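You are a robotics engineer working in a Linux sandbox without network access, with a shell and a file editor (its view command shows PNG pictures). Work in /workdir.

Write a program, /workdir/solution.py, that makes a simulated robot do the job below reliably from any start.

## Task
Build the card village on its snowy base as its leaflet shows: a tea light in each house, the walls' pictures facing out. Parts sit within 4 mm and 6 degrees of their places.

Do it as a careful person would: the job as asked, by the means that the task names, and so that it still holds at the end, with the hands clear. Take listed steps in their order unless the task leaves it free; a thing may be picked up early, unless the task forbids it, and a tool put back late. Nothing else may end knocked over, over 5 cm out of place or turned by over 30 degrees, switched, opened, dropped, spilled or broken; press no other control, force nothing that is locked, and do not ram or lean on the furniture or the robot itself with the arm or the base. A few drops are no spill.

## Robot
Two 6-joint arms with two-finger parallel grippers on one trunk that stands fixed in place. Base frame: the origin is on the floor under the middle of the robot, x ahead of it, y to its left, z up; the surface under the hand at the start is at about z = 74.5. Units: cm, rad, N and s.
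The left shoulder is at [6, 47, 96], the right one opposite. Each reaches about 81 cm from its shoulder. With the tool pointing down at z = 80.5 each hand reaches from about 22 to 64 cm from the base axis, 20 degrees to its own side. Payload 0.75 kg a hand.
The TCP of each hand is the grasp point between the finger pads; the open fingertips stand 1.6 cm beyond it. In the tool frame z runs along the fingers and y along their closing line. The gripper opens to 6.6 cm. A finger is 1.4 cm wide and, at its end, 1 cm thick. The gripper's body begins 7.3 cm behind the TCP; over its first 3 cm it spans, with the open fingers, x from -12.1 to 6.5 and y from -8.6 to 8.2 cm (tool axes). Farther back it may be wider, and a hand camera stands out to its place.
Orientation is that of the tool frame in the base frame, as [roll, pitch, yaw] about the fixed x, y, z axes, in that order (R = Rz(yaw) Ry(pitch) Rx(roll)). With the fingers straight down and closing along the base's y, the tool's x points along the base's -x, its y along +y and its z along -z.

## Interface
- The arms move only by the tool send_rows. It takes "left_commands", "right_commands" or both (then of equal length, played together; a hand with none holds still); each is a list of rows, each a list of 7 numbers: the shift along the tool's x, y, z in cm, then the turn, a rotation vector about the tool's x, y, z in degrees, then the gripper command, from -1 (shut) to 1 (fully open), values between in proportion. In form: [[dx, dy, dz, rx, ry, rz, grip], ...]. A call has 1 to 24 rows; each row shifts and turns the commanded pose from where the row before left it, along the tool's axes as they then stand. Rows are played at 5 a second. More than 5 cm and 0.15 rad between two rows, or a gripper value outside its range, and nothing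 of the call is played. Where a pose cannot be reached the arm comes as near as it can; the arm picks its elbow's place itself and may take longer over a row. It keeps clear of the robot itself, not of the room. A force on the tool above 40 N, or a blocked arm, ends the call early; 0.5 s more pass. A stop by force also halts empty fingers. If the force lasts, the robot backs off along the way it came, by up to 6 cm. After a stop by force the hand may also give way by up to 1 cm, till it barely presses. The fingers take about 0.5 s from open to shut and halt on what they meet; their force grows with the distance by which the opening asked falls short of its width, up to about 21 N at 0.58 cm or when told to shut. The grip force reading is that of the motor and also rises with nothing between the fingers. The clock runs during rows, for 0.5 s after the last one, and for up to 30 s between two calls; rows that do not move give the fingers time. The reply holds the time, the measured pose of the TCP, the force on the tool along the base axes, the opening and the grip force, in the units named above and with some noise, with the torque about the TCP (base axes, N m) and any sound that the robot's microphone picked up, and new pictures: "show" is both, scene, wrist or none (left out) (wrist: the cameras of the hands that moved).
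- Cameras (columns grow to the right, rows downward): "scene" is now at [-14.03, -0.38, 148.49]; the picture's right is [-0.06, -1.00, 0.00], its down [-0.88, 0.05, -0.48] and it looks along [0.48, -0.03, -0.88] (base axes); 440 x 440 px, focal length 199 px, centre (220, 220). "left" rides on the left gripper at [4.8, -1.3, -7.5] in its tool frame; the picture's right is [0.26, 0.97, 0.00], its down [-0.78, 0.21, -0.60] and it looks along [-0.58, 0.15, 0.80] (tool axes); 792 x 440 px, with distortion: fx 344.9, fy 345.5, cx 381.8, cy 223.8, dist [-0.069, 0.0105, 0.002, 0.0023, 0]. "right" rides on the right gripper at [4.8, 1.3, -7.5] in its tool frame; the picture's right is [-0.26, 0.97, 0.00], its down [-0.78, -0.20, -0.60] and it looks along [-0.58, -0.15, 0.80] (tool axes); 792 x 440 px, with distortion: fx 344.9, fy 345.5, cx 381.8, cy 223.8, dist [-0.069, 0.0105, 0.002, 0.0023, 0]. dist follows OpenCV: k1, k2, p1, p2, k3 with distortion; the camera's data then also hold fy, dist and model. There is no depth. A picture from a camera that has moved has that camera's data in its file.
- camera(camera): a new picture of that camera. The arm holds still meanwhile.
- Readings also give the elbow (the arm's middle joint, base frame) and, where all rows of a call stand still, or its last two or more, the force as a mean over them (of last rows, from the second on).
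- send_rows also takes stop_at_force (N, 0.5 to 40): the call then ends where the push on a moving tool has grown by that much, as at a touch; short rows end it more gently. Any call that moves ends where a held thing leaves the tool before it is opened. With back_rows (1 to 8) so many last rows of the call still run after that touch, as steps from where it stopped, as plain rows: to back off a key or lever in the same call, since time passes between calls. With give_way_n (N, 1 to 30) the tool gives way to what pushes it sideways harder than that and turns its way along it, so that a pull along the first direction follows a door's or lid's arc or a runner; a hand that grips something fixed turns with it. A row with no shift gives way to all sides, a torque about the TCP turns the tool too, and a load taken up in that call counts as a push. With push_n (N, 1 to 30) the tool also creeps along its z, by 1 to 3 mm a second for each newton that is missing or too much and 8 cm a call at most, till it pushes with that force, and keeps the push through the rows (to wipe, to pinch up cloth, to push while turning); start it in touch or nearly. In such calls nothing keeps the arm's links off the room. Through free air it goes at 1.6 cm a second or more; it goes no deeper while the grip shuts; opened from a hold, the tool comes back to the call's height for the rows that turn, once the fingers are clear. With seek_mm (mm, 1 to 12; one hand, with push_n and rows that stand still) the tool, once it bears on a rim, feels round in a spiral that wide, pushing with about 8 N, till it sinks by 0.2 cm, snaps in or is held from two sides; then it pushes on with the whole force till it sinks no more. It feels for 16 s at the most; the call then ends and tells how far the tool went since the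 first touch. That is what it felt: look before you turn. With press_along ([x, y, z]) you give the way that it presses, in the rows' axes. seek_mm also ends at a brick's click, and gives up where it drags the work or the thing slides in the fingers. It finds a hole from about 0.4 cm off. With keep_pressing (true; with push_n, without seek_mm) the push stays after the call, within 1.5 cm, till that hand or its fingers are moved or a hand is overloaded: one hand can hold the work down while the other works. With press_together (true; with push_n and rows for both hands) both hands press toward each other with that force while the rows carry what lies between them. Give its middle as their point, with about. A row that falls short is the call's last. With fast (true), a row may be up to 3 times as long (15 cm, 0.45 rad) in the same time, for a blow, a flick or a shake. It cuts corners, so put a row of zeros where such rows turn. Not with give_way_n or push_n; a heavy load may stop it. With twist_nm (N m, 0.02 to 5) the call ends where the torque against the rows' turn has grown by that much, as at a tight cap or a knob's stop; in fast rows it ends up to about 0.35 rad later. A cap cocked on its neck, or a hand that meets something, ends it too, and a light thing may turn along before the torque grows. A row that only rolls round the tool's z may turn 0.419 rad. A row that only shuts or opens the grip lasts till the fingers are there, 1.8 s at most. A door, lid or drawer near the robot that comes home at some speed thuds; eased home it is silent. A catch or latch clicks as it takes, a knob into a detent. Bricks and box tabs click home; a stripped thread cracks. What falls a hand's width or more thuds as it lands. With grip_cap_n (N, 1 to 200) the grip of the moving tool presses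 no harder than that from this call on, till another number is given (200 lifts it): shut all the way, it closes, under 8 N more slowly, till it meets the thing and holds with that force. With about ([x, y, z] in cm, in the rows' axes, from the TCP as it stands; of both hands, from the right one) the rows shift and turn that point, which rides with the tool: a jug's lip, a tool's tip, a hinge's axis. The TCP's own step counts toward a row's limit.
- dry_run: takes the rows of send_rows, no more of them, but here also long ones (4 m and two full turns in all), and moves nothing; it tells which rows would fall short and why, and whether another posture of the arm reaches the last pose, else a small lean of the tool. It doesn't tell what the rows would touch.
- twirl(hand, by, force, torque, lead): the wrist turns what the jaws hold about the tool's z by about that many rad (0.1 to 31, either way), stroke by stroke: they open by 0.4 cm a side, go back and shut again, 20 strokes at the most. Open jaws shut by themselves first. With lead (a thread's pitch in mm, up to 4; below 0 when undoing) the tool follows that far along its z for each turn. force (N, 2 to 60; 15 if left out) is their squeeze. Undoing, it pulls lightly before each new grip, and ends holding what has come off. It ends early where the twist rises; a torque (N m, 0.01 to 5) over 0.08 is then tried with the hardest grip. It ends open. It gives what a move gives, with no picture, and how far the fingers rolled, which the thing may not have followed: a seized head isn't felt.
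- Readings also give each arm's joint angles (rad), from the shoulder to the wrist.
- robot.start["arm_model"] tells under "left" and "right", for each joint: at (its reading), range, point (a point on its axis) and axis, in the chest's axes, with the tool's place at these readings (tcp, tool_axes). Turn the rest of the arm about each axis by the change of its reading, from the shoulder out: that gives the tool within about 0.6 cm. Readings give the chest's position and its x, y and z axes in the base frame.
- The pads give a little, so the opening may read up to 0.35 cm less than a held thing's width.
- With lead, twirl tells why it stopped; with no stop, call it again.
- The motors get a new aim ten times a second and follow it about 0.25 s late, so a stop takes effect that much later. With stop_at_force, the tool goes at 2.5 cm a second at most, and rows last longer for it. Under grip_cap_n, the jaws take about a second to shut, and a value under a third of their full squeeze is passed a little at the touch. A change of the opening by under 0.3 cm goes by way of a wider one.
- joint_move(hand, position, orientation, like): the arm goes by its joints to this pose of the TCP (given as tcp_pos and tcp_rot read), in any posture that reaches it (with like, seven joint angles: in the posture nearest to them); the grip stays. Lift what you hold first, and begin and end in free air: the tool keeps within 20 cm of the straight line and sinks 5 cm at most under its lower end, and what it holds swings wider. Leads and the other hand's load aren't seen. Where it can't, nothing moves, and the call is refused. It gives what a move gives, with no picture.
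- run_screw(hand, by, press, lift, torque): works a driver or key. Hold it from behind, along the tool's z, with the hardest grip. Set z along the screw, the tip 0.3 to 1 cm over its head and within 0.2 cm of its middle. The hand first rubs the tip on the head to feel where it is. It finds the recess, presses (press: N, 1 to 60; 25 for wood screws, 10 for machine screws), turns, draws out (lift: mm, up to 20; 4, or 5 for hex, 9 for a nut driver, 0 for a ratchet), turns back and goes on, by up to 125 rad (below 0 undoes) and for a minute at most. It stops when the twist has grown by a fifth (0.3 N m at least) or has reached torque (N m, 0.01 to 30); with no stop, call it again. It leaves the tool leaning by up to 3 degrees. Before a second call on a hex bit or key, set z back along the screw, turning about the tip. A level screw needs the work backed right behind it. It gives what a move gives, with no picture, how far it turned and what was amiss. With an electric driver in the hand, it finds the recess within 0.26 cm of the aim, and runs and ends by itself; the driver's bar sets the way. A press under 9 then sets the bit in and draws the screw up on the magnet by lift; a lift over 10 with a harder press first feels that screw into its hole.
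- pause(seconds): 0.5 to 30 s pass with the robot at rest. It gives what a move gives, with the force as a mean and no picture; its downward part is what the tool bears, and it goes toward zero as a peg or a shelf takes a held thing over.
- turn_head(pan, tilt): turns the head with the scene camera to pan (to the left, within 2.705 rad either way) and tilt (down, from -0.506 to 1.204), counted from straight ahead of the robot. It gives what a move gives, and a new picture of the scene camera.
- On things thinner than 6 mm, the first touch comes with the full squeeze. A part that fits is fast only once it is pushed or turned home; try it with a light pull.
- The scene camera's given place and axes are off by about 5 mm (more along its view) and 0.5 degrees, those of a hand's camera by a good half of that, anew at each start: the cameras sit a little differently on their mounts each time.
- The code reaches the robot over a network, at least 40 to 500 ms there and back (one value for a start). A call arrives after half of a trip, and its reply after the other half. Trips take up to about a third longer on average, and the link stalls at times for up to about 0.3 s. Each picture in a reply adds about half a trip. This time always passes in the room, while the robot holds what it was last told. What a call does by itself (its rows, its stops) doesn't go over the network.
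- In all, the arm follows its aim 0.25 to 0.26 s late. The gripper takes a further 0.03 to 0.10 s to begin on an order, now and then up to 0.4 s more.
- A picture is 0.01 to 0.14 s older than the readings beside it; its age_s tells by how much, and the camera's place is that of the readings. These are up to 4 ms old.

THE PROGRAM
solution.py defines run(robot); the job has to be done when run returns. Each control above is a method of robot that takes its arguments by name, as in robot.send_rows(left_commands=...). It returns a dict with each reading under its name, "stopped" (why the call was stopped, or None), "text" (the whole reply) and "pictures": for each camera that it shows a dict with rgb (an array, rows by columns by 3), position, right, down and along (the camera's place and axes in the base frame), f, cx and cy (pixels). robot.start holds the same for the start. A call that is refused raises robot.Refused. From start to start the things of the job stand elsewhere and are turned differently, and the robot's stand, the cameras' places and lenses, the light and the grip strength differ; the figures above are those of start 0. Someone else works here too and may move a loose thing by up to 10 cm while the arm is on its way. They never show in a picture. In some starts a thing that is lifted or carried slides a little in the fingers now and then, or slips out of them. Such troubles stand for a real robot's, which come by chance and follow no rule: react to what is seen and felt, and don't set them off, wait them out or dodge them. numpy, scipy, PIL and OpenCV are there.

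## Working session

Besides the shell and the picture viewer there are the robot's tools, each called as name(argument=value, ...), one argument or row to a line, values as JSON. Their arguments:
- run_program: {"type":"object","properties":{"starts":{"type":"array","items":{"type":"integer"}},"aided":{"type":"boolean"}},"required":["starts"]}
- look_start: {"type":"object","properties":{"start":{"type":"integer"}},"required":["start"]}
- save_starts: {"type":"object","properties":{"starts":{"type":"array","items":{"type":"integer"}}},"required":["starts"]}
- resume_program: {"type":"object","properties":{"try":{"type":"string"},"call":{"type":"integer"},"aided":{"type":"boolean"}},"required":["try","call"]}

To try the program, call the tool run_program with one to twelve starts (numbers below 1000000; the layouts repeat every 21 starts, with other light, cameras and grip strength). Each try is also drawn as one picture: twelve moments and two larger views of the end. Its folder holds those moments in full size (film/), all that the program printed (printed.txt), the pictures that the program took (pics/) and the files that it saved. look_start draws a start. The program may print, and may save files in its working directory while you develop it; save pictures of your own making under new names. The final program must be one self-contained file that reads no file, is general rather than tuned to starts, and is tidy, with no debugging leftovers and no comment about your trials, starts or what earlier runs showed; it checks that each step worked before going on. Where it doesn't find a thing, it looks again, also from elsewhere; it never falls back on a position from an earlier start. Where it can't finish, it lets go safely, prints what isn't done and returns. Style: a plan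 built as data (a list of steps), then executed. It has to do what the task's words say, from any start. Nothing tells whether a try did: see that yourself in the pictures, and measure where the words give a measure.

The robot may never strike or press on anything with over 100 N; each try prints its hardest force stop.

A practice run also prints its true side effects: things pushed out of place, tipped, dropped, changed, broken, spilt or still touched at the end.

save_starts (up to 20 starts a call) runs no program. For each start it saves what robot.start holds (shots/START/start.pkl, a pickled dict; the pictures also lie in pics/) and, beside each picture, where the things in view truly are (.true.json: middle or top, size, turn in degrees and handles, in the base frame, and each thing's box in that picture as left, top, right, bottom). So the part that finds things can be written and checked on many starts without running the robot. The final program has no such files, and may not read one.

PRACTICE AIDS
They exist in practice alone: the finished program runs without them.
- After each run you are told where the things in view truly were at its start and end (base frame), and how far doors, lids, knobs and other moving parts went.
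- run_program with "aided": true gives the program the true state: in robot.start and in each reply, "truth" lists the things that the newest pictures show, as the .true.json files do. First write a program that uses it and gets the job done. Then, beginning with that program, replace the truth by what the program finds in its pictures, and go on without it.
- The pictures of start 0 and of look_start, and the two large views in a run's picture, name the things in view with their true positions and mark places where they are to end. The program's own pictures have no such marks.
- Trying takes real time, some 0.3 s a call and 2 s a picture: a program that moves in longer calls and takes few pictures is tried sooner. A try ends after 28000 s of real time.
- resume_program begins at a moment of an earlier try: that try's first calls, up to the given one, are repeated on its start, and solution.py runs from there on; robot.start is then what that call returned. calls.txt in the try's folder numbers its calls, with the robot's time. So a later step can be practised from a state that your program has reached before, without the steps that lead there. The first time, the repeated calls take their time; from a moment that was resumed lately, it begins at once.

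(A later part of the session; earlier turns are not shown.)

```bash
cd /workdir && ls -la . src dev runs && cat src/a_geom.py src/b_shapes.py
```

```text
.:
total 44
drwxr-xr-x  9 agent agent 4096 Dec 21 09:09 .
drwxr-xr-x 22 root  root  4096 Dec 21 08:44 ..
drwxr-xr-x  2 agent agent 4096 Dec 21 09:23 dev
drwxr-xr-x  2 agent agent 4096 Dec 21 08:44 pics
drwxr-xr-x  9 agent agent 4096 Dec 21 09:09 runs
drwxr-xr-x 22 agent agent 4096 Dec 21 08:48 shots
-rw-r--r--  1 agent agent 5927 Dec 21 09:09 solution.py
drwxr-xr-x  2 agent agent 4096 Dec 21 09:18 src
drwxr-xr-x  3 agent agent 4096 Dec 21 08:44 start0
drwxr-xr-x  2 agent agent 4096 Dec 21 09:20 tmp

dev:
total 72
drwxr-xr-x 2 agent agent 4096 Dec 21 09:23 .
drwxr-xr-x 9 agent agent 4096 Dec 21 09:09 ..
-rw-r--r-- 1 agent agent  921 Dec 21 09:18 common.py
-rw-r--r-- 1 agent agent  589 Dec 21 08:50 e1.py
-rw-r--r-- 1 agent agent  901 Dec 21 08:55 e2.py
-rw-r--r-- 1 agent agent 1866 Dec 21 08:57 e3.py
-rw-r--r-- 1 agent agent 1293 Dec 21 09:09 e4.py
-rw-r--r-- 1 agent agent 2347 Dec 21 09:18 id1.py
-rw-r--r-- 1 agent agent 1739 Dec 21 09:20 id2.py
-rw-r--r-- 1 agent agent  477 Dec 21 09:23 id3.py
-rw-r--r-- 1 agent agent 1736 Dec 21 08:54 kin.py
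-rw-r--r-- 1 agent agent 1833 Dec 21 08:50 lib0.py
-rw-r--r-- 1 agent agent 2898 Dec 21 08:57 lib1.py
-rw-r--r-- 1 agent agent 4843 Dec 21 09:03 meas.py
-rw-r--r-- 1 agent agent 2481 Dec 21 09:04 meas2.py
-rw-r--r-- 1 agent agent  516 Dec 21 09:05 meas3.py
-rw-r--r-- 1 agent agent 2887 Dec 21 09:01 util.py

runs:
total 36
drwxr-xr-x 9 agent agent 4096 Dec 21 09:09 .
drwxr-xr-x 9 agent agent 4096 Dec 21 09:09 ..
drwxr-xr-x 3 agent agent 4096 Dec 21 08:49 002_start1
drwxr-xr-x 4 agent agent 4096 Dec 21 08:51 003_start0
drwxr-xr-x 4 agent agent 4096 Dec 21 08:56 004_start0
drwxr-xr-x 4 agent agent 4096 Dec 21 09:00 005_start0
drwxr-xr-x 4 agent agent 4096 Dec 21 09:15 006_start0
drwxr-xr-x 4 agent agent 4096 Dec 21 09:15 006_start1
drwxr-xr-x 4 agent agent 4096 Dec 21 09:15 006_start9

src:
total 32
drwxr-xr-x 2 agent agent  4096 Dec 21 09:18 .
drwxr-xr-x 9 agent agent  4096 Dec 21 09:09 ..
-rw-r--r-- 1 agent agent  3890 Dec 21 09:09 a_geom.py
-rw-r--r-- 1 agent agent  5594 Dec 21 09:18 b_shapes.py
-rw-r--r-- 1 agent agent 10932 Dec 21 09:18 c_vision.py
import itertools

import cv2
import numpy as np
from scipy.spatial.transform import Rotation

# ---------------------------------------------------------------- poses (4 x 4, cm)

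X, Y, Z = np.eye(3)
DEG = np.pi / 180
TABLE = 74.5


def shift(x=0.0, y=0.0, z=0.0):
    T = np.eye(4)
    T[:3, 3] = x, y, z
    return T


def spin(vector):
    T = np.eye(4)
    T[:3, :3] = cv2.Rodrigues(np.asarray(vector, float))[0]
    return T


def turn(axis, degrees):
    return spin(axis * degrees * DEG)


def inverse(T):
    out = np.eye(4)
    out[:3, :3] = T[:3, :3].T
    out[:3, 3] = -T[:3, :3].T @ T[:3, 3]
    return out


def apply(T, points):
    return np.asarray(points, float) @ T[:3, :3].T + T[:3, 3]


def step(twist):
    """The pose that a shift and a rotation vector lead to."""
    T = spin(twist[3:])
    T[:3, 3] = twist[:3]
    return T


def between(A, B):
    """Shift and rotation vector from pose A to pose B, in the axes of A."""
    T = inverse(A) @ B
    return np.r_[T[:3, 3], Rotation.from_matrix(T[:3, :3]).as_rotvec()]


def apart(A, B):
    """Distance (cm) and angle (degrees) between two poses."""
    twist = between(A, B)
    return np.linalg.norm(twist[:3]), np.linalg.norm(twist[3:]) / DEG


def unit(v):
    return v / np.maximum(np.linalg.norm(v, axis=-1, keepdims=True), 1e-9)


# ---------------------------------------------------------------- arm kinematics

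SIGN = {"left": 1, "right": -1}
UPPER_ARM, UPPER_BEND, FOREARM, WRIST_TO_TCP = 30.59, 0.1962, 30.0, 19.97
LIMITS = np.array([[-3.054, 3.054], [-1.815, 1.2217], [0.035, 3.1067],
                   [-3.054, 3.054], [-1.8326, 2.199], [-3.054, 3.054]])
DOWN = turn(Y, 180)


def shoulder(side):
    return np.array([6.0, 47.0 * SIGN[side], 96.0])


def chain(side, q):
    """The frames of the six joints and of the tool."""
    up = -SIGN[side] * Z
    frames = [shift(*shoulder(side)) @ spin(up * q[0])]
    frames.append(frames[-1] @ spin(Y * q[1]))
    elbow = UPPER_ARM * np.array([np.sin(UPPER_BEND), 0, np.cos(UPPER_BEND)])
    frames.append(frames[-1] @ shift(*elbow) @ spin(Y * q[2]))
    frames.append(frames[-1] @ shift(z=FOREARM) @ spin(up * q[3]))
    frames.append(frames[-1] @ spin(Y * q[4]))
    frames.append(frames[-1] @ spin(up * q[5]))
    frames.append(frames[-1] @ shift(z=WRIST_TO_TCP))
    return frames


def forward(side, q):
    return chain(side, q)[-1]


def jacobian(side, q):
    """The tool's twist, in its own axes, for each joint's turn."""
    frames = chain(side, q)
    axes = np.array([F[:3, 1] if i in (1, 2, 4) else -SIGN[side] * F[:3, 2] for i, F in enumerate(frames[:6])])
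    arms = frames[6][:3, 3] - np.array([F[:3, 3] for F in frames[:6]])
    R = frames[6][:3, :3]
    return np.vstack([(np.cross(axes, arms) @ R).T, (axes @ R).T])


def joints_for(side, T):
    """Joint angles (elbow up, wrist bent down) for a tool pose, or None beyond the arm's length."""
    wrist = T[:3, 3] - T[:3, 2] * WRIST_TO_TCP - shoulder(side)
    cosine = (wrist @ wrist - UPPER_ARM ** 2 - FOREARM ** 2) / (2 * UPPER_ARM * FOREARM)
    if abs(cosine) >= 1:
        return None
    heading, bend = np.arctan2(wrist[1], wrist[0]), np.arccos(cosine)
    lean = (np.arctan2(np.hypot(*wrist[:2]), wrist[2])
            - np.arctan2(FOREARM * np.sin(bend), UPPER_ARM + FOREARM * cosine))
    M = (spin(Z * heading) @ spin(Y * (lean + bend)))[:3, :3].T @ T[:3, :3]
    g = -SIGN[side]
    return np.array([g * heading, lean - UPPER_BEND, bend + UPPER_BEND, g * np.arctan2(M[1, 2], M[0, 2]),
                     np.arccos(np.clip(M[2, 2], -1, 1)), g * np.arctan2(M[2, 1], -M[2, 0])])


def mount(side):
    """The hand camera's nominal pose in the tool frame."""
    g = SIGN[side]
    u, _, v = np.linalg.svd(np.array([[0.256 * g, 0.967, 0], [-0.776, 0.205 * g, -0.597], [-0.577, 0.153 * g, 0.803]]).T)
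    T = shift(4.81, -1.29 * g, -7.47)
    T[:3, :3] = u @ v
    return T


# ---------------------------------------------------------------- what the things look like

RED, BLUE, FIR, MINT = (165, 38, 34), (75, 135, 175), (38, 108, 60), (145, 178, 148)
WHITE, CREAM, YELLOW, GOLD = (220, 220, 218), (225, 218, 198), (225, 192, 85), (205, 152, 35)
WOOD, GRAVEL, RING, KRAFT, CUT = (190, 155, 105), (150, 135, 112), (175, 160, 135), (170, 140, 100), (175, 165, 150)
BRICK, DOOR, SHADE = (125, 52, 42), (62, 38, 28), (60, 55, 48)

BOARD = 1.4             # thickness of the base and of the rack
CARD = 0.3              # thickness of a card
TAB = 0.8               # length of the tab under a card
PLOTS = {"red": (-4.9, 1.2), "blue": (4.9, 1.2)}
LAWNS = {"red": (-12.6, -2.2), "blue": (12.6, -2.2)}
WALL_OFFSET = 2.95      # from the middle of a plot to its slots
EAVES = {"red": 5.0, "blue": 7.0}
GABLE = 3.15            # height of a gable above the eaves
PAINT = {"red": RED, "blue": BLUE}
TAB_WIDTH = {"door": 4.0, "gable": 2.8, "window": 3.4, "short": 3.0}


def rectangle(x, y, half_x, half_y):
    return np.array([(x - half_x, y - half_y), (x + half_x, y - half_y),
                     (x + half_x, y + half_y), (x - half_x, y + half_y)])


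def circle(x, y, radius, count=48, arc=360):
    angles = np.linspace(0, arc * DEG, count, endpoint=arc < 360)
    return np.c_[x + radius * np.cos(angles), y + radius * np.sin(angles)]


def mirrored(right_half):
    """The whole outline of a shape that is symmetric about x = 0."""
    half = np.array(right_half, float)
    return np.vstack([half, half[half[:, 0] > 0][::-1] * (-1, 1)])


def flat(points, z=0.0):
    return np.c_[points, np.full(len(points), z)]


class Shape:
    """A thing as a camera sees it: coloured edges, and triangles that hide what lies behind."""

    def __init__(self):
        self.edges = np.zeros((0, 15))      # point, tangent, face normal, colour inside, colour outside
        self.triangles = np.zeros((0, 3, 3))
        self.hides_itself = False

    def line(self, frame, corners, inside, outside=None, closed=True, gap=0.3):
        """Edges in the plane z = 0 of a frame, seen from +z, with the inside to their left."""
        corners = np.asarray(corners, float)
        ends = np.roll(corners, -1, 0)
        for a, b in list(zip(corners, ends))[:None if closed else -1]:
            count = max(1, round(np.linalg.norm(b - a) / gap))
            points = apply(frame, flat(a + (b - a) * (np.arange(count)[:, None] + 0.5) / count))
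            rest = np.r_[frame[:3, :2] @ unit(b - a), frame[:3, 2], inside, outside or (np.nan,) * 3]
            self.edges = np.vstack([self.edges, np.c_[points, np.tile(rest, (count, 1))]])

    def sheet(self, frame, corners):
        """A convex plate that hides what is behind it."""
        p = apply(frame, flat(np.asarray(corners, float)))
        self.triangles = np.vstack([self.triangles, [(p[0], p[i], p[i + 1]) for i in range(1, len(p) - 1)]])


def base_shape():
    shape, top = Shape(), np.eye(4)
    shape.line(top, rectangle(0, 0, 16, 5.75), WHITE, WOOD, gap=0.6)
    for colour, (x, y) in PLOTS.items():
        for quarter in range(4):
            shape.line(shift(x, y) @ turn(Z, 90 * quarter), [(-3.1, -3.5), (3.1, -3.5)], PAINT[colour], WHITE, False)
        for side, kind in ((0, "door"), (90, "window"), (180, "gable"), (270, "window")):
            mouth = rectangle(0, -WALL_OFFSET, TAB_WIDTH[kind] / 2 + 0.16, 0.285)
            shape.line(shift(x, y) @ turn(Z, side), mouth[::-1], PAINT[colour], WHITE)
        for side in (-1, 1):
            shape.line(top, [(x + 1.1 * side, -4 - 1.6 * side), (x + 1.1 * side, -4 + 1.6 * side)], GRAVEL, WHITE, False)
        shape.line(shift(x, y, 0.4), circle(0, 0, 2.35), RING)
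        shape.line(top, circle(*LAWNS[colour], 2.305), MINT, WHITE)
    return shape


def card_outline(kind, colour):
    if kind == "short":
        return mirrored([(1.5, -TAB), (1.5, 0), (2.7, 0), (2.7, 0.25), (1.62, 2.2), (2.25, 2.2), (1.25, 4.2),
                         (1.75, 4.2), (0.78, 6.0), (0.45, 6.0), (0.18, 5.4), (0.18, 3.0)])
    if kind == "tall":
        return mirrored([(0, 3.0), (0.18, 3.0), (0.18, 0.6), (0.45, 0), (2.7, 0), (2.7, 0.25), (1.72, 2.2), (2.3, 2.2),
                         (1.32, 4.2), (1.8, 4.2), (0.9, 6.0), (1.3, 6.0), (0.65, 7.6), (0.9, 7.6), (0, 9.2)])
    tab, eaves = TAB_WIDTH[kind] / 2, EAVES[colour]
    top = [(2.75, 0), (2.75, eaves)] if kind == "window" else [(3.1, 0), (3.1, eaves + 0.05), (0, eaves + GABLE)]
    return mirrored([(tab, -TAB), (tab, 0)] + top)


def card_shape(kind, colour):
    """Card frame: x along the card, z up from its shoulders, the picture on the side of -y."""
    shape, outline = Shape(), card_outline(kind, colour)
    front = turn(X, 90) @ shift(z=CARD / 2)
    paint = PAINT.get(colour, FIR)
    shape.line(front, outline, paint)
    shape.line(turn(Z, 180) @ front, outline, KRAFT if colour else FIR)
    if kind == "window":
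        rows = (2.55,) if colour == "red" else (2.15, 5.15)
    else:
        rows = (5.15,) if (kind, colour) == ("door", "blue") else ()
    for x, z in itertools.product((-1.4, 1.4), rows):
        shape.line(front, rectangle(x, z, 0.8, 0.95)[::-1], paint, WHITE)
    if kind == "door":
        arch = np.vstack([(1.2, 0.1), circle(0, 2.35, 1.2, 13, 180), (-1.2, 0.1)])
        shape.line(front, arch[::-1], paint, WHITE, False)
    if kind == "gable":
        shape.line(front, circle(0, EAVES[colour] + 0.25, 0.95, 24)[::-1], paint, WHITE)
    hull = cv2.convexHull(outline[outline[:, 1] >= 0].astype(np.float32))[:, 0]
    shape.sheet(turn(X, 90), hull)
    return shape
```

```bash
cd /workdir && cat src/c_vision.py dev/common.py dev/id1.py
```

```text
# ---------------------------------------------------------------- fitting shapes to pictures

def tint(rgb):
    """Hue and saturation of colours, whatever their brightness."""
    logs = np.log(np.maximum(rgb, 0) + 12.0)
    return logs[..., ::2] - logs[..., 1:2]


def likeness(seen, wanted, spread=0.2):
    """How well seen colours fit wanted ones, from 0 to 1."""
    want = tint(wanted)
    width = spread * (1 + np.linalg.norm(want, axis=-1))
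    hue = ((tint(seen) - want) ** 2).sum(-1) / width ** 2
    level = np.log((seen.max(-1) + 5) / (wanted.max(-1) + 5))
    return np.exp(-0.5 * (hue + (np.maximum(abs(level + 0.2) - 0.5, 0) / 0.25) ** 2))


class Body:
    """Anything whose pose is estimated: a thing on the table or a hand."""

    def __init__(self, name, pose, shape=None):
        self.name, self.pose, self.shape = name, pose, shape or Shape()


class Tie:
    """The belief that a body stands at anchor.pose @ offset (or at offset), give or take sigma (cm, degrees)."""

    def __init__(self, body, offset, sigma, anchor=None):
        self.body, self.offset, self.anchor = body, offset, anchor
        self.sigma = np.repeat(sigma, 6 // len(sigma)) * np.repeat([1, DEG], 3)


class View:
    """A picture, taken by a camera that rides on a body."""

    def __init__(self, picture, body, mounting, balance=1.0):
        self.body, self.mounting = body, mounting
        self.image = cv2.GaussianBlur((picture["rgb"] * balance).astype(np.float32), (0, 0), 0.7)
        self.focal = np.array([picture["f"], picture.get("fy", picture["f"])])
        self.centre = np.array([picture["cx"], picture["cy"]])
        self.distortion = picture.get("dist", np.zeros(5))
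        self.size = np.array(self.image.shape[1::-1])

    @property
    def pose(self):
        return self.body.pose @ self.mounting

    def pixels(self, points):
        """Where points of the room lie in the picture; far outside it if they are out of sight."""
        local = apply(inverse(self.pose), points)
        depth = np.maximum(local[..., 2], 0.5)
        x, y = np.clip(local[..., 0] / depth, -1.8, 1.8), np.clip(local[..., 1] / depth, -1.8, 1.8)
        k1, k2, p1, p2, _ = self.distortion
        r2 = x * x + y * y
        scale = 1 + r2 * (k1 + k2 * r2)
        bent = np.stack([x * scale + 2 * p1 * x * y + p2 * (r2 + 2 * x * x),
                         y * scale + 2 * p2 * x * y + p1 * (r2 + 2 * y * y)], -1)
        return np.where(local[..., 2:] > 0.5, bent * self.focal + self.centre, -1e3)

    def shows(self, pixels, border=3):
        return ((pixels > border) & (pixels < self.size - 1 - border)).all(-1)

    def colours(self, pixels):
        grid = pixels.reshape(-1, pixels.shape[-2], 2).astype(np.float32)
        parts = [cv2.remap(self.image, grid[i:i + 30000], None, cv2.INTER_LINEAR, borderMode=cv2.BORDER_REPLICATE)
                 for i in range(0, len(grid), 30000)]
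        return np.vstack(parts).reshape(*pixels.shape[:-1], 3)

    def hidden(self, points, triangles, slack=0.35):
        """Which points lie behind any of the triangles."""
        if not len(triangles) or not len(points):
            return np.zeros(len(points), bool)
        eye = self.pose[:3, 3]
        rays, corners = points - eye, triangles - eye
        volume = np.linalg.det(corners)
        walls = np.cross(corners, np.roll(corners, -1, 1)) * np.sign(volume)[:, None, None]
        sides = (rays @ walls.reshape(-1, 3).T).reshape(len(rays), -1, 3)
        reach = 1 - slack / np.linalg.norm(rays, axis=1)
        return ((sides.min(2) > 0) & (sides.sum(2) * reach[:, None] > abs(volume))).any(1)


class Edges:
    """The edges of some bodies that a view should show, and where the picture has them."""

    def __init__(self, view, bodies, blockers):
        self.view, self.bodies = view, bodies
        eye = view.pose[:3, 3]
        meshes = {b: apply(b.pose, b.shape.triangles) for b in blockers}
        rows, owners = [np.zeros((0, 15))], [np.zeros(0, int)]
        for index, body in enumerate(bodies):
            edges = body.shape.edges
            points = apply(body.pose, edges[:, :3])
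            facing = (unit(eye - points) * (edges[:, 6:9] @ body.pose[:3, :3].T)).sum(1) > 0.04
            keep = np.flatnonzero(facing & view.shows(view.pixels(points)))
            others = [mesh for b, mesh in meshes.items() if b is not body or b.shape.hides_itself]
            keep = keep[~view.hidden(points[keep], np.vstack([np.zeros((0, 3, 3))] + others))]
            rows.append(edges[keep])
            owners.append(np.full(len(keep), index))
        self.rows, self.owner = np.vstack(rows), np.concatenate(owners)
        points, tangents, normals = self.placed(0), self.placed(3), self.placed(6)
        self.start = view.pixels(points)
        along = unit(view.pixels(points + 0.01 * tangents) - self.start)
        self.inward = along[:, ::-1] * (1, -1)

    def placed(self, column):
        """Points (column 0) or directions of the edges in the room."""
        poses = np.array([b.pose for b in self.bodies])[self.owner]
        turned = np.einsum("nij,nj->ni", poses[:, :3, :3], self.rows[:, column:column + 3])
        return turned + poses[:, :3, 3] if column == 0 else turned

    def scores(self, reach):
        """For each edge, how much each place across it, up to reach pixels off, looks like that edge."""
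        offsets = np.arange(-reach - 3, reach + 3.1, 0.5)
        seen = self.view.colours(self.start[:, None] + offsets[:, None] * self.inward[:, None])
        inside, outside = self.rows[:, None, 9:12], self.rows[:, None, 12:15]
        change = seen[:, 7:-5] - seen[:, 5:-7]
        strength = np.linalg.norm(change, axis=-1)
        like = likeness(seen, inside)
        within, beyond = like[:, 10:-2], like[:, 2:-10]
        agree = np.maximum((unit(change) * unit(np.nan_to_num(inside - outside))).sum(-1), 0)
        differ = np.maximum(1 - beyond / np.maximum(within, 0.05), 0.1)
        known = np.isfinite(outside[..., 0])
        trust = within * np.where(known, agree ** 2, differ)
        return offsets[6:-6], strength * np.where(known, agree, 1), trust

    def match(self, reach):
        """Finds each edge within reach pixels: sets its offset and the weight of the find."""
        offsets, strength, trust = self.scores(reach + 0.5)
        before, here, after = strength[:, :-2], strength[:, 1:-1], strength[:, 2:]
        quality = ((here >= before) & (here > after)) * trust[:, 1:-1] * here ** 2 / (here ** 2 + 64)
        best = (quality * np.sqrt(here) * np.exp(-(offsets[1:-1] / reach) ** 2)).argmax(1)
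        at = np.arange(len(best)), best
        bow = np.minimum(before[at] - 2 * here[at] + after[at], -1e-6)
        self.found = offsets[1:-1][best] + 0.25 * np.clip((before[at] - after[at]) / bow, -1, 1)
        self.weight = np.where(quality[at] > 0.1, quality[at], 0)

    def errors(self):
        """Each edge's distance from its find in pixels, and how that changes as its point moves in the room."""
        points = self.placed(0)
        pixels = self.view.pixels(points)
        slopes = np.stack([((self.view.pixels(points + 0.01 * axis) - pixels) * self.inward).sum(1) / 0.01
                           for axis in (X, Y, Z)], 1)
        return ((pixels - self.start) * self.inward).sum(1) - self.found, slopes, points


def leverage(pose, points, slopes):
    """Carries slopes at points over to a twist of the pose that the points ride on."""
    R = pose[:3, :3]
    return np.c_[slopes @ R, np.cross(points - pose[:3, 3], slopes) @ R]


def adjoint(T):
    R = T[:3, :3]
    return np.block([[R, np.cross(T[:3, 3], R.T).T], [np.zeros((3, 3)), R]])


def solve(sets, ties, scale):
    """One robust least-squares step for all tied bodies; returns the covariance of each."""
    free = list(dict.fromkeys(tie.body for tie in ties))
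    slot = {body: slice(6 * i, 6 * i + 6) for i, body in enumerate(free)}
    rows, errors = [], []
    for tie in ties:
        J = np.zeros((6, 6 * len(free)))
        J[:, slot[tie.body]] = np.eye(6)
        if tie.anchor in slot:
            J[:, slot[tie.anchor]] = -adjoint(inverse(tie.offset))
        expected = tie.offset if tie.anchor is None else tie.anchor.pose @ tie.offset
        rows.append(J / tie.sigma[:, None])
        errors.append(between(expected, tie.body.pose) / tie.sigma)
    for edges in sets:
        error, slopes, points = edges.errors()
        J = np.zeros((len(error), 6 * len(free)))
        if edges.view.body in slot:
            J[:, slot[edges.view.body]] -= leverage(edges.view.body.pose, points, slopes)
        for index, body in enumerate(edges.bodies):
            if body in slot:
                own = edges.owner == index
                J[own, slot[body]] += leverage(body.pose, points[own], slopes[own])
        weight = np.sqrt(edges.weight) / (1 + (error / scale) ** 2) / max(scale, 0.8)
        rows.append(J * weight[:, None])
        errors.append(error * weight)
    J, error = np.vstack(rows), np.concatenate(errors)
    covariance = np.linalg.inv(J.T @ J)
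    change = -covariance @ (J.T @ error)
    for body in free:
        body.pose = body.pose @ step(change[slot[body]])
    return {body: covariance[slot[body], slot[body]] for body in free}


def fit(views, bodies, blockers, ties, reaches):
    """Moves the tied bodies till the shapes match the pictures, searching ever more narrowly."""
    for reach in reaches:
        sets = [edges for edges in (Edges(view, bodies, blockers) for view in views) if len(edges.rows)]
        for edges in sets:
            edges.match(reach)
        for scale in (reach / 1.5, reach / 2.5, reach / 3):
            covariance = solve(sets, ties, scale)
    return sets, covariance


def support(sets, body):
    """How many of a body's edges the pictures confirm, and how many they should show."""
    good = total = 0
    for edges in sets:
        own = edges.owner == (edges.bodies.index(body) if body in edges.bodies else -1)
        good += (own & (edges.weight > 0) & (abs(edges.errors()[0]) < 1.0)).sum()
        total += own.sum()
    return good, total


def slide(view, bodies, blockers, reach):
    """The shift of the picture, up to reach pixels, that best lays the shapes' colours on it."""
    edges = Edges(view, bodies, blockers)
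    if not len(edges.rows):
        return np.zeros(2)
    every = slice(None, None, max(1, len(edges.rows) // 250))
    start, inward, inside = edges.start[every], edges.inward[every], edges.rows[every, 9:12]
    best = np.zeros(2)
    for span, pitch in ((reach, 4), (4, 1)):
        grid = best + np.array(list(itertools.product(np.arange(-span, span + 1, pitch), repeat=2)))
        within, beyond = (likeness(view.colours(start + grid[:, None] + d * inward), inside) for d in (pitch + 1, -pitch - 1))
        score = (within * (1 - beyond)).sum(1) * (1 - 0.2 * (grid ** 2).sum(1) / reach ** 2)
        best = grid[score.argmax()]
    return best

import sys, pickle, glob, json, time
from PIL import Image
for _f in sorted(glob.glob('/workdir/src/[a-z]_*.py')): exec(compile(open(_f).read(), _f, 'exec'))
np.set_printoptions(suppress=True, precision=3, linewidth=220)
def rd(r, side):
    T = shift(*r[side+'_tcp_pos']); T[:3,:3] = Rotation.from_euler('xyz', r[side+'_tcp_rot']).as_matrix(); return T
def save(im, name='tmp/a.png'): Image.fromarray(np.ascontiguousarray(np.clip(im,0,255).astype(np.uint8))).save(name)
def overlay(edges, k=2):
    im = cv2.resize(np.clip(edges.view.image,0,255).astype(np.uint8), None, fx=k, fy=k, interpolation=cv2.INTER_CUBIC)
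    e, _, pts = edges.errors(); px = edges.view.pixels(pts)
    for p, w, x in zip(px, edges.weight, e):
        c = (0,255,0) if w > 0 and abs(x) < 1 else (255,255,0) if w > 0 else (255,0,255)
        cv2.circle(im, tuple(int(round(v*16)) for v in (p+0.5)*k-0.5), 16, c, -1, cv2.LINE_AA, 4)
    return im
exec(open('dev/common.py').read())
front=[('window','red'),('short',None),('window','blue'),('door','red'),('short',None),('window','red')]
back=[('door','blue'),('tall',None),('gable','red'),('window','blue'),('gable','blue'),('tall',None)]
seats=[(k,-22.05+8.4*i,-3.1) for i,k in enumerate(front)]+[(k,-19.95+8.4*i,3.1) for i,k in enumerate(back)]
def world(truth):
    b=[t for t in truth if t['name']=='village base'][0]
    base=Body('base',shift(*b['centre'][:2],TABLE+BOARD)@turn(Z,b['yaw']),base_shape())
    g={t['size'][2]:np.array(t['centre'][:2]) for t in truth if t['name']=='gable wall'}
    d={t['size'][2]:np.array(t['centre'][:2]) for t in truth if t['name']=='door wall'}
    v=g[11.0]-d[11.0]; R=shift(*g[9.0],TABLE+BOARD)@turn(Z,np.degrees(np.arctan2(v[1],v[0])))@shift(3.15,-3.1)
    rack=Body('rack',R)
    cards=[Body(str(k),R@shift(u,v,-0.8 if k[0]=='tall' else 0),card_shape(*k)) for k,u,v in seats]
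    return base,rack,cards
if __name__=='__main__':
  for s in (0,1,9):
    L=pickle.load(open(f'runs/006_start{s}/log.pkl','rb'))
    tr=[]
    for c in ('scene','left','right'): tr+=json.load(open(f'shots/{s}/pics/000_{c}.true.json'))['things']
    base,rack,cards=world(tr); out=[]; t0=time.time()
    offs=[inverse(rack.pose)@c.pose for c in cards]
    for i,l in enumerate(L):
        side=l['side']; pic=l['r'].get('pictures',{}).get(side)
        if pic is None: continue
        T=rd(l['r'],side); hand=Body('hand',T); v=View(pic,hand,mount(side))
        d=slide(v,[base]+cards,cards,48)/v.focal
        hand.pose=T@v.mounting@spin([d[1],-d[0],0])@inverse(v.mounting)
        ties=[Tie(hand,T,(1.5,6)),Tie(rack,rack.pose,(0.05,0.05,0.01,0.01,0.01,0.1))]+[Tie(c,o,(0.03,0.02,0.01,1,0.1,0.2),rack) for c,o in zip(cards,offs)]
        sets,cov=fit([v],[base]+cards,cards,ties,(16,10,6,4,2.5,1.5))
        sp=support(sets,base); e=between(T,hand.pose)
        Cm=np.eye(4); Cm[:3,:3]=l['R']; Cm[:3,3]=l['p']
        out.append(dict(side=side,tag=l['tag'],T=T,true=hand.pose,cov=cov[hand],q=np.delete(l['r'][side+'_joint angles'],2),cmd=Cm,sp=sp,F=l['r'][side+'_force']))
        if s==0 and i<24 or sp[0]<0.45*sp[1]: print(s,i,side,l['tag'],sp,e[:3],e[3:]/DEG,np.sqrt(np.diag(cov[hand]))[:3])
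        if s==1 and i==3: save(overlay(sets[0]))
    print(time.time()-t0)
    pickle.dump(out,open(f'tmp/id{s}.pkl','wb'))
```

```bash
cd /workdir && cat dev/kin.py dev/lib1.py dev/e4.py dev/id2.py; cat dev/util.py
```

```text
import numpy as np
from scipy.spatial.transform import Rotation as Rot
def rpy(v): return Rot.from_euler('xyz', v).as_matrix()
def _r(a, i):
    c, s = np.cos(a), np.sin(a)
    return np.array([[[1,0,0],[0,c,-s],[0,s,c]], [[c,0,s],[0,1,0],[-s,0,c]], [[c,-s,0],[s,c,0],[0,0,1]]][i], float)
def Rx(d): return _r(np.radians(d), 0)
def Ry(d): return _r(np.radians(d), 1)
def Rz(d): return _r(np.radians(d), 2)
DOWN = np.diag([-1., 1., -1.])
SG = {'left': 1, 'right': -1}
L1, A1, L2, L3 = 30.59, 0.1962, 30.0, 19.97
LIM = np.array([[-3.054,3.054],[-1.815,1.2217],[0.035,3.1067],[-3.054,3.054],[-1.8326,2.199],[-3.054,3.054]])
def fk(side, q):
    g = SG[side]
    R0 = _r(-g*q[0], 2)
    S = np.array([6., 47*g, 96.])
    E = S + R0 @ _r(q[1]+A1, 1) @ [0,0,L1]
    R3 = R0 @ _r(q[1]+q[2], 1)
    W = E + R3 @ [0,0,L2]
    R = R3 @ _r(-g*q[3], 2) @ _r(q[4], 1) @ _r(-g*q[5], 2)
    return W + R[:,2]*L3, R
def ik(side, p, R):
    g = SG[side]
    W = np.array(p) - R[:,2]*L3 - [6., 47*g, 96.]
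    r = np.hypot(W[0], W[1]); d = np.hypot(r, W[2])
    if d > L1+L2-0.02: return None
    psi = np.arctan2(W[1], W[0])
    el = np.arccos((d*d-L1*L1-L2*L2)/(2*L1*L2))
    up = np.arctan2(r, W[2]) - np.arctan2(L2*np.sin(el), L1+L2*np.cos(el))
    q1, q2 = up-A1, el+A1
    M = (_r(psi,2) @ _r(q1+q2,1)).T @ R
    b = np.arccos(np.clip(M[2,2],-1,1)); a = np.arctan2(M[1,2], M[0,2]); c = np.arctan2(M[2,1], -M[2,0])
    return np.array([-g*psi, q1, q2, -g*a, b, -g*c])
def ok(q, m=0.0): return q is not None and np.all(q>LIM[:,0]+m) and np.all(q<LIM[:,1]-m)
def cam_in_tool(side):
    g = SG[side]
    C = np.array([[0.26*g,0.97,0],[-0.78,0.205*g,-0.60],[-0.58,0.15*g,0.80]]).T
    u,_,v = np.linalg.svd(C)
    return np.array([4.8,-1.3*g,-7.5]), u@v
import pickle, time
np.set_printoptions(suppress=True, precision=3, linewidth=200)
LOG = []
class Arm:
    def __init__(s, robot, side):
        s.robot, s.side = robot, side
        s.r = robot.start
        s.p, s.R = s.read()
        s.grip = 1.0
    def read(s):
        return np.array(s.r[s.side + '_tcp_pos'], float), rpy(s.r[s.side + '_tcp_rot'])
    def row(s, p, R):
        r = list(s.R.T @ (p - s.p)) + list(np.degrees(Rot.from_matrix(s.R.T @ R).as_rotvec())) + [s.grip]
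        s.p, s.R = np.array(p, float), R
        return [float(x) for x in r]
    def play(s, rows, tag='', **kw):
        while rows:
            part, rows = rows[:24], rows[24:]
            k = dict(kw)
            if rows: k.pop('show', None)
            s.r = s.robot.send_rows(**{s.side + '_commands': part}, **k)
            if s.r['stopped']:
                print('STOP', s.r['stopped']); break
        p, R = s.read()
        for l in s.r['text'].split('\n'):
            if ':' not in l[:22] and 'joints allow' not in l: print('   !', l)
        LOG.append(dict(tag=tag, side=s.side, p=s.p.copy(), R=s.R.copy(), r={k: v for k, v in s.r.items()}))
        print(tag, s.side, 'cmd', s.p.round(2), 'err', (p - s.p).round(2), np.degrees(Rot.from_matrix(R @ s.R.T).as_rotvec()).round(2), 'F', s.r[s.side + '_force'], 'w', s.r[s.side + '_gripper_width'], s.r[s.side + '_grip_force'])
        return s.r
    def line(s, p, R=None, step=3.0, turn=0.12, hold=0, **kw):
        R = s.R if R is None else R
        p0, R0 = s.p, s.R
        rv = Rot.from_matrix(R0.T @ R).as_rotvec()
        n = int(max(1, np.ceil(np.linalg.norm(p - p0) / step), np.ceil(np.linalg.norm(rv) / turn)))
        rows = [s.row(p0 + (p - p0) * t, R0 @ Rot.from_rotvec(rv * t).as_matrix()) for t in np.arange(1, n + 1) / n]
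        return s.play(rows + [[0]*6 + [s.grip]] * hold, **kw)
    def go(s, p, R=None, hold=0, **kw):
        R = s.R if R is None else R
        q0, q1 = ik(s.side, s.p, s.R), ik(s.side, p, R)
        if not ok(q1, 0.01):
            print('UNREACHABLE', p, q1); return None
        n = 1
        while True:
            P = [fk(s.side, q0 + (q1 - q0) * t) for t in np.arange(n + 1) / n]
            if all(np.linalg.norm(a[0]-b[0]) < 3.5 and Rot.from_matrix(a[1].T @ b[1]).magnitude() < 0.13 for a, b in zip(P, P[1:])): break
            n += 1
        print('   minz', min(a[0][2] for a in P))
        return s.play([s.row(*a) for a in P[1:]] + [[0]*6 + [s.grip]] * hold, **kw)
    def cam(s, c, R, **kw):
        return s.go(np.array(c) - R @ cam_in_tool(s.side)[0], R, show='wrist', **kw)
def dump(): pickle.dump(LOG, open('log.pkl', 'wb'))
def view(a, t, R, dist, px=(382, 120), **kw):
    c, C = cam_in_tool(a.side)
    d = R @ C @ np.array([(px[0]-382)/345, (px[1]-224)/345, 1.]); d /= np.linalg.norm(d)
    return a.cam(np.array(t) - d*dist, R, **kw)
def T(yaw, pitch): return Rz(yaw) @ Ry(-pitch) @ DOWN
def run(robot):
    L, R = Arm(robot, 'left'), Arm(robot, 'right')
    rng = np.random.default_rng(1)
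    base = [t for t in robot.start['truth'] if t['name'] == 'village base'][0]
    b = np.array(base['centre'])
    for A, B in ((L, R), (R, L)):
        g = SG[A.side]
        B.go([28, -32*g, 105], DOWN)
        n = 0
        while n < 26:
            Rm = Rz(rng.uniform(-130, 70)*g) @ Ry(-rng.uniform(-15, 50)) @ Rx(rng.uniform(-20, 20)) @ DOWN
            c, C = cam_in_tool(A.side)
            d = Rm @ C @ np.array([0, -0.3, 1.]); d /= np.linalg.norm(d)
            p = b + [rng.uniform(-3, 3), rng.uniform(-8, 8), 0] - d*rng.uniform(18, 30) - Rm @ c
            q = ik(A.side, p, Rm)
            if not ok(q, 0.06) or q[2] < 0.4 or q[4] < 0.3 or p[2] < 89 or p[1]*g < -14 or abs(q[3]) > 1.8: continue
            q0 = ik(A.side, A.p, A.R)
            if min(fk(A.side, q0 + (q-q0)*t)[0][2] for t in np.linspace(0, 1, 15)) < 88.9: continue
            A.go(p, Rm, show='wrist', tag='big', hold=2)
            n += 1
            if n % 9 == 0:
                for d in ([0.2,0,0],[0.2,0,0],[-0.2,0,0],[-0.2,0,0],[0,0,-0.5],[0,0,-0.5],[0,0,0.5],[0,0,0.5],[0,.2,0],[0,-.2,0]):
                    A.line(A.p + d, show='wrist', tag='small')
        A.go([28, 32*g, 105], DOWN)
    dump()
exec(open('dev/common.py').read())
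from scipy.optimize import least_squares
def grav(side,q):
    F=chain(side,q)
    masses=[(1,0.8,(F[1][:3,3]+F[2][:3,3])/2),(2,0.6,(F[2][:3,3]+F[3][:3,3])/2),(4,0.2,F[3][:3,3]),(5,0.75,apply(F[6],[-1,0,-10]))]
    t=np.zeros(6)
    for i in range(6):
        ax=F[i][:3,1] if i in (1,2,4) else -SIGN[side]*F[i][:3,2]
        for j,m,c in masses:
            if j>=i: t[i]+=ax@np.cross((c-F[i][:3,3])/100,[0,0,-9.81*m])
    return t
for s in (0,1,9):
  D=pickle.load(open(f'tmp/id{s}.pkl','rb'))
  for side in SIGN:
    d=[x for x in D if x['side']==side and x['sp'][0]>0.6*x['sp'][1] and x['tag']=='big']
    Q=[joints_for(side,x['T']) for x in d]; G=[grav(side,q) for q in Q]
    S=[np.tanh((joints_for(side,x['cmd'])-q)/0.002) for x,q in zip(d,Q)]
    for name,use in (('off',(1,0,0,0)),('off+g',(1,1,0,0)),('off+sat',(1,0,1,0)),('off+g+sat',(1,1,1,0)),('off+g+dir',(1,1,0,1))):
        def f(p):
            out=[]
            W=step(np.r_[p[30:33],0,0,p[33]*DEG])
            for x,q,g,sg in zip(d,Q,G,S):
                dq=(p[:6]+use[1]*p[6:12]*g+use[2]*p[12:18]*np.tanh(g/0.05)+use[3]*p[18:24]*sg)*DEG
                e=between(W@forward(side,q+dq)@step(p[24:30]*np.repeat([1,DEG],3)),x['true'])
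                out.append(np.r_[e[:3]/0.05,e[3:]/DEG/0.1])
            return np.r_[np.concatenate(out),p[:24]/3,p[24:27]/0.3,p[27:30]/0.3,p[30:34]/[0.1,0.1,0.1,0.5]]
        r=least_squares(f,np.zeros(34),loss='soft_l1'); e=r.fun[:6*len(d)].reshape(-1,6)*np.repeat([0.05,0.1],3); p=r.x
        print(s,side,name,'rms',np.sqrt((e**2).mean(0)).round(2), *( ['off',p[:6].round(1),'g',p[6:12].round(1),'sat',p[12:18].round(1),'mnt',p[24:30].round(2),'W',p[30:].round(2)] if name=='off+g+sat' else []))
import json, numpy as np, cv2
from PIL import Image
np.set_printoptions(suppress=True, precision=3, linewidth=200)
K = np.array([[344.9,0,381.8],[0,345.5,223.8],[0,0,1]]); D = np.array([-0.069,0.0105,0.002,0.0023,0])
def load(path):
    j = json.load(open(path+'.json'))
    R = np.array([j['right'], j['down'], j['along']]).T
    u,_,v = np.linalg.svd(R)
    return np.array(Image.open(path+'.png').convert('RGB')), np.array(j['position']), u@v
def ray(R, uv):
    n = cv2.undistortPoints(np.array(uv,float).reshape(-1,1,2), K, D).reshape(-1,2)
    return (R @ np.c_[n, np.ones(len(n))].T).T
def onz(p, R, uv, z):
    d = ray(R, uv); return p + d*((z-p[2])/d[:,2])[:,None]
def tri(obs):
    A = np.zeros((3,3)); b = np.zeros(3)
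    for p,R,uv in obs:
        d = ray(R,[uv])[0]; d/=np.linalg.norm(d); M=np.eye(3)-np.outer(d,d); A+=M; b+=M@p
    return np.linalg.solve(A,b)
def sheet(paths, out, cols=2, rot=True, scale=1.0):
    ims=[Image.open(p).convert('RGB') for p in paths]
    w,h=int(792*scale),int(440*scale)
    W=Image.new('RGB',(cols*w,((len(ims)+cols-1)//cols)*h))
    for i,im in enumerate(ims):
        if rot and im.size[0]==792: im=im.rotate(180)
        if scale!=1: im=im.resize((int(im.size[0]*scale),h),Image.LANCZOS)
        W.paste(im,((i%cols)*w,(i//cols)*h))
    W.save(out)
def project(p, R, X):
    c = (np.asarray(X,float)-p) @ R
    x = c[...,:2]/c[...,2:3]
    r2 = (x**2).sum(-1); a,b = x[...,0], x[...,1]
    k = 1+D[0]*r2+D[1]*r2*r2
    u = a*k+2*D[2]*a*b+D[3]*(r2+2*a*a); v = b*k+D[2]*(r2+2*b*b)+2*D[3]*a*b
    return np.stack([u*K[0,0]+K[0,2], v*K[1,1]+K[1,2]],-1)
def pnp(X, uv):
    ok, r, t = cv2.solvePnP(np.array(X,float), np.array(uv,float), K, D, flags=cv2.SOLVEPNP_SQPNP)
    r, t = cv2.solvePnPRefineLM(np.array(X,float), np.array(uv,float), K, D, r, t)
    R = cv2.Rodrigues(r)[0].T
    return (-R@t).ravel(), R
def rectify(img, p, R, o, eu, ev, ur, vr, ppc):
    U,V = np.meshgrid(np.arange(ur[0],ur[1],1/ppc), np.arange(vr[1],vr[0],-1/ppc))
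    X = np.array(o,float)+U[...,None]*np.array(eu,float)+V[...,None]*np.array(ev,float)
    m = project(p,R,X).astype(np.float32)
    return cv2.remap(img, m[...,0], m[...,1], cv2.INTER_CUBIC)
def grid(im, ur, vr, ppc, step=1.0, col=(0,0,0)):
    im=im.copy(); ov=im.copy()
    for u in np.arange(np.ceil(ur[0]/step)*step,ur[1],step):
        x=int(round((u-ur[0])*ppc)); cv2.line(ov,(x,0),(x,im.shape[0]),col,1); cv2.putText(im,f'{u:g}',(x+2,12),0,0.4,(255,0,255),1); cv2.putText(ov,f'{u:g}',(x+2,12),0,0.4,(255,0,255),1)
    for v in np.arange(np.ceil(vr[0]/step)*step,vr[1],step):
        y=int(round((vr[1]-v)*ppc)); cv2.line(ov,(0,y),(im.shape[1],y),col,1); cv2.putText(im,f'{v:g}',(2,y-2),0,0.4,(255,0,255),1); cv2.putText(ov,f'{v:g}',(2,y-2),0,0.4,(255,0,255),1)
    return cv2.addWeighted(im,0.7,ov,0.3,0)
def save(im, name='tmp/a.png'): Image.fromarray(np.ascontiguousarray(im)).save(name)
```

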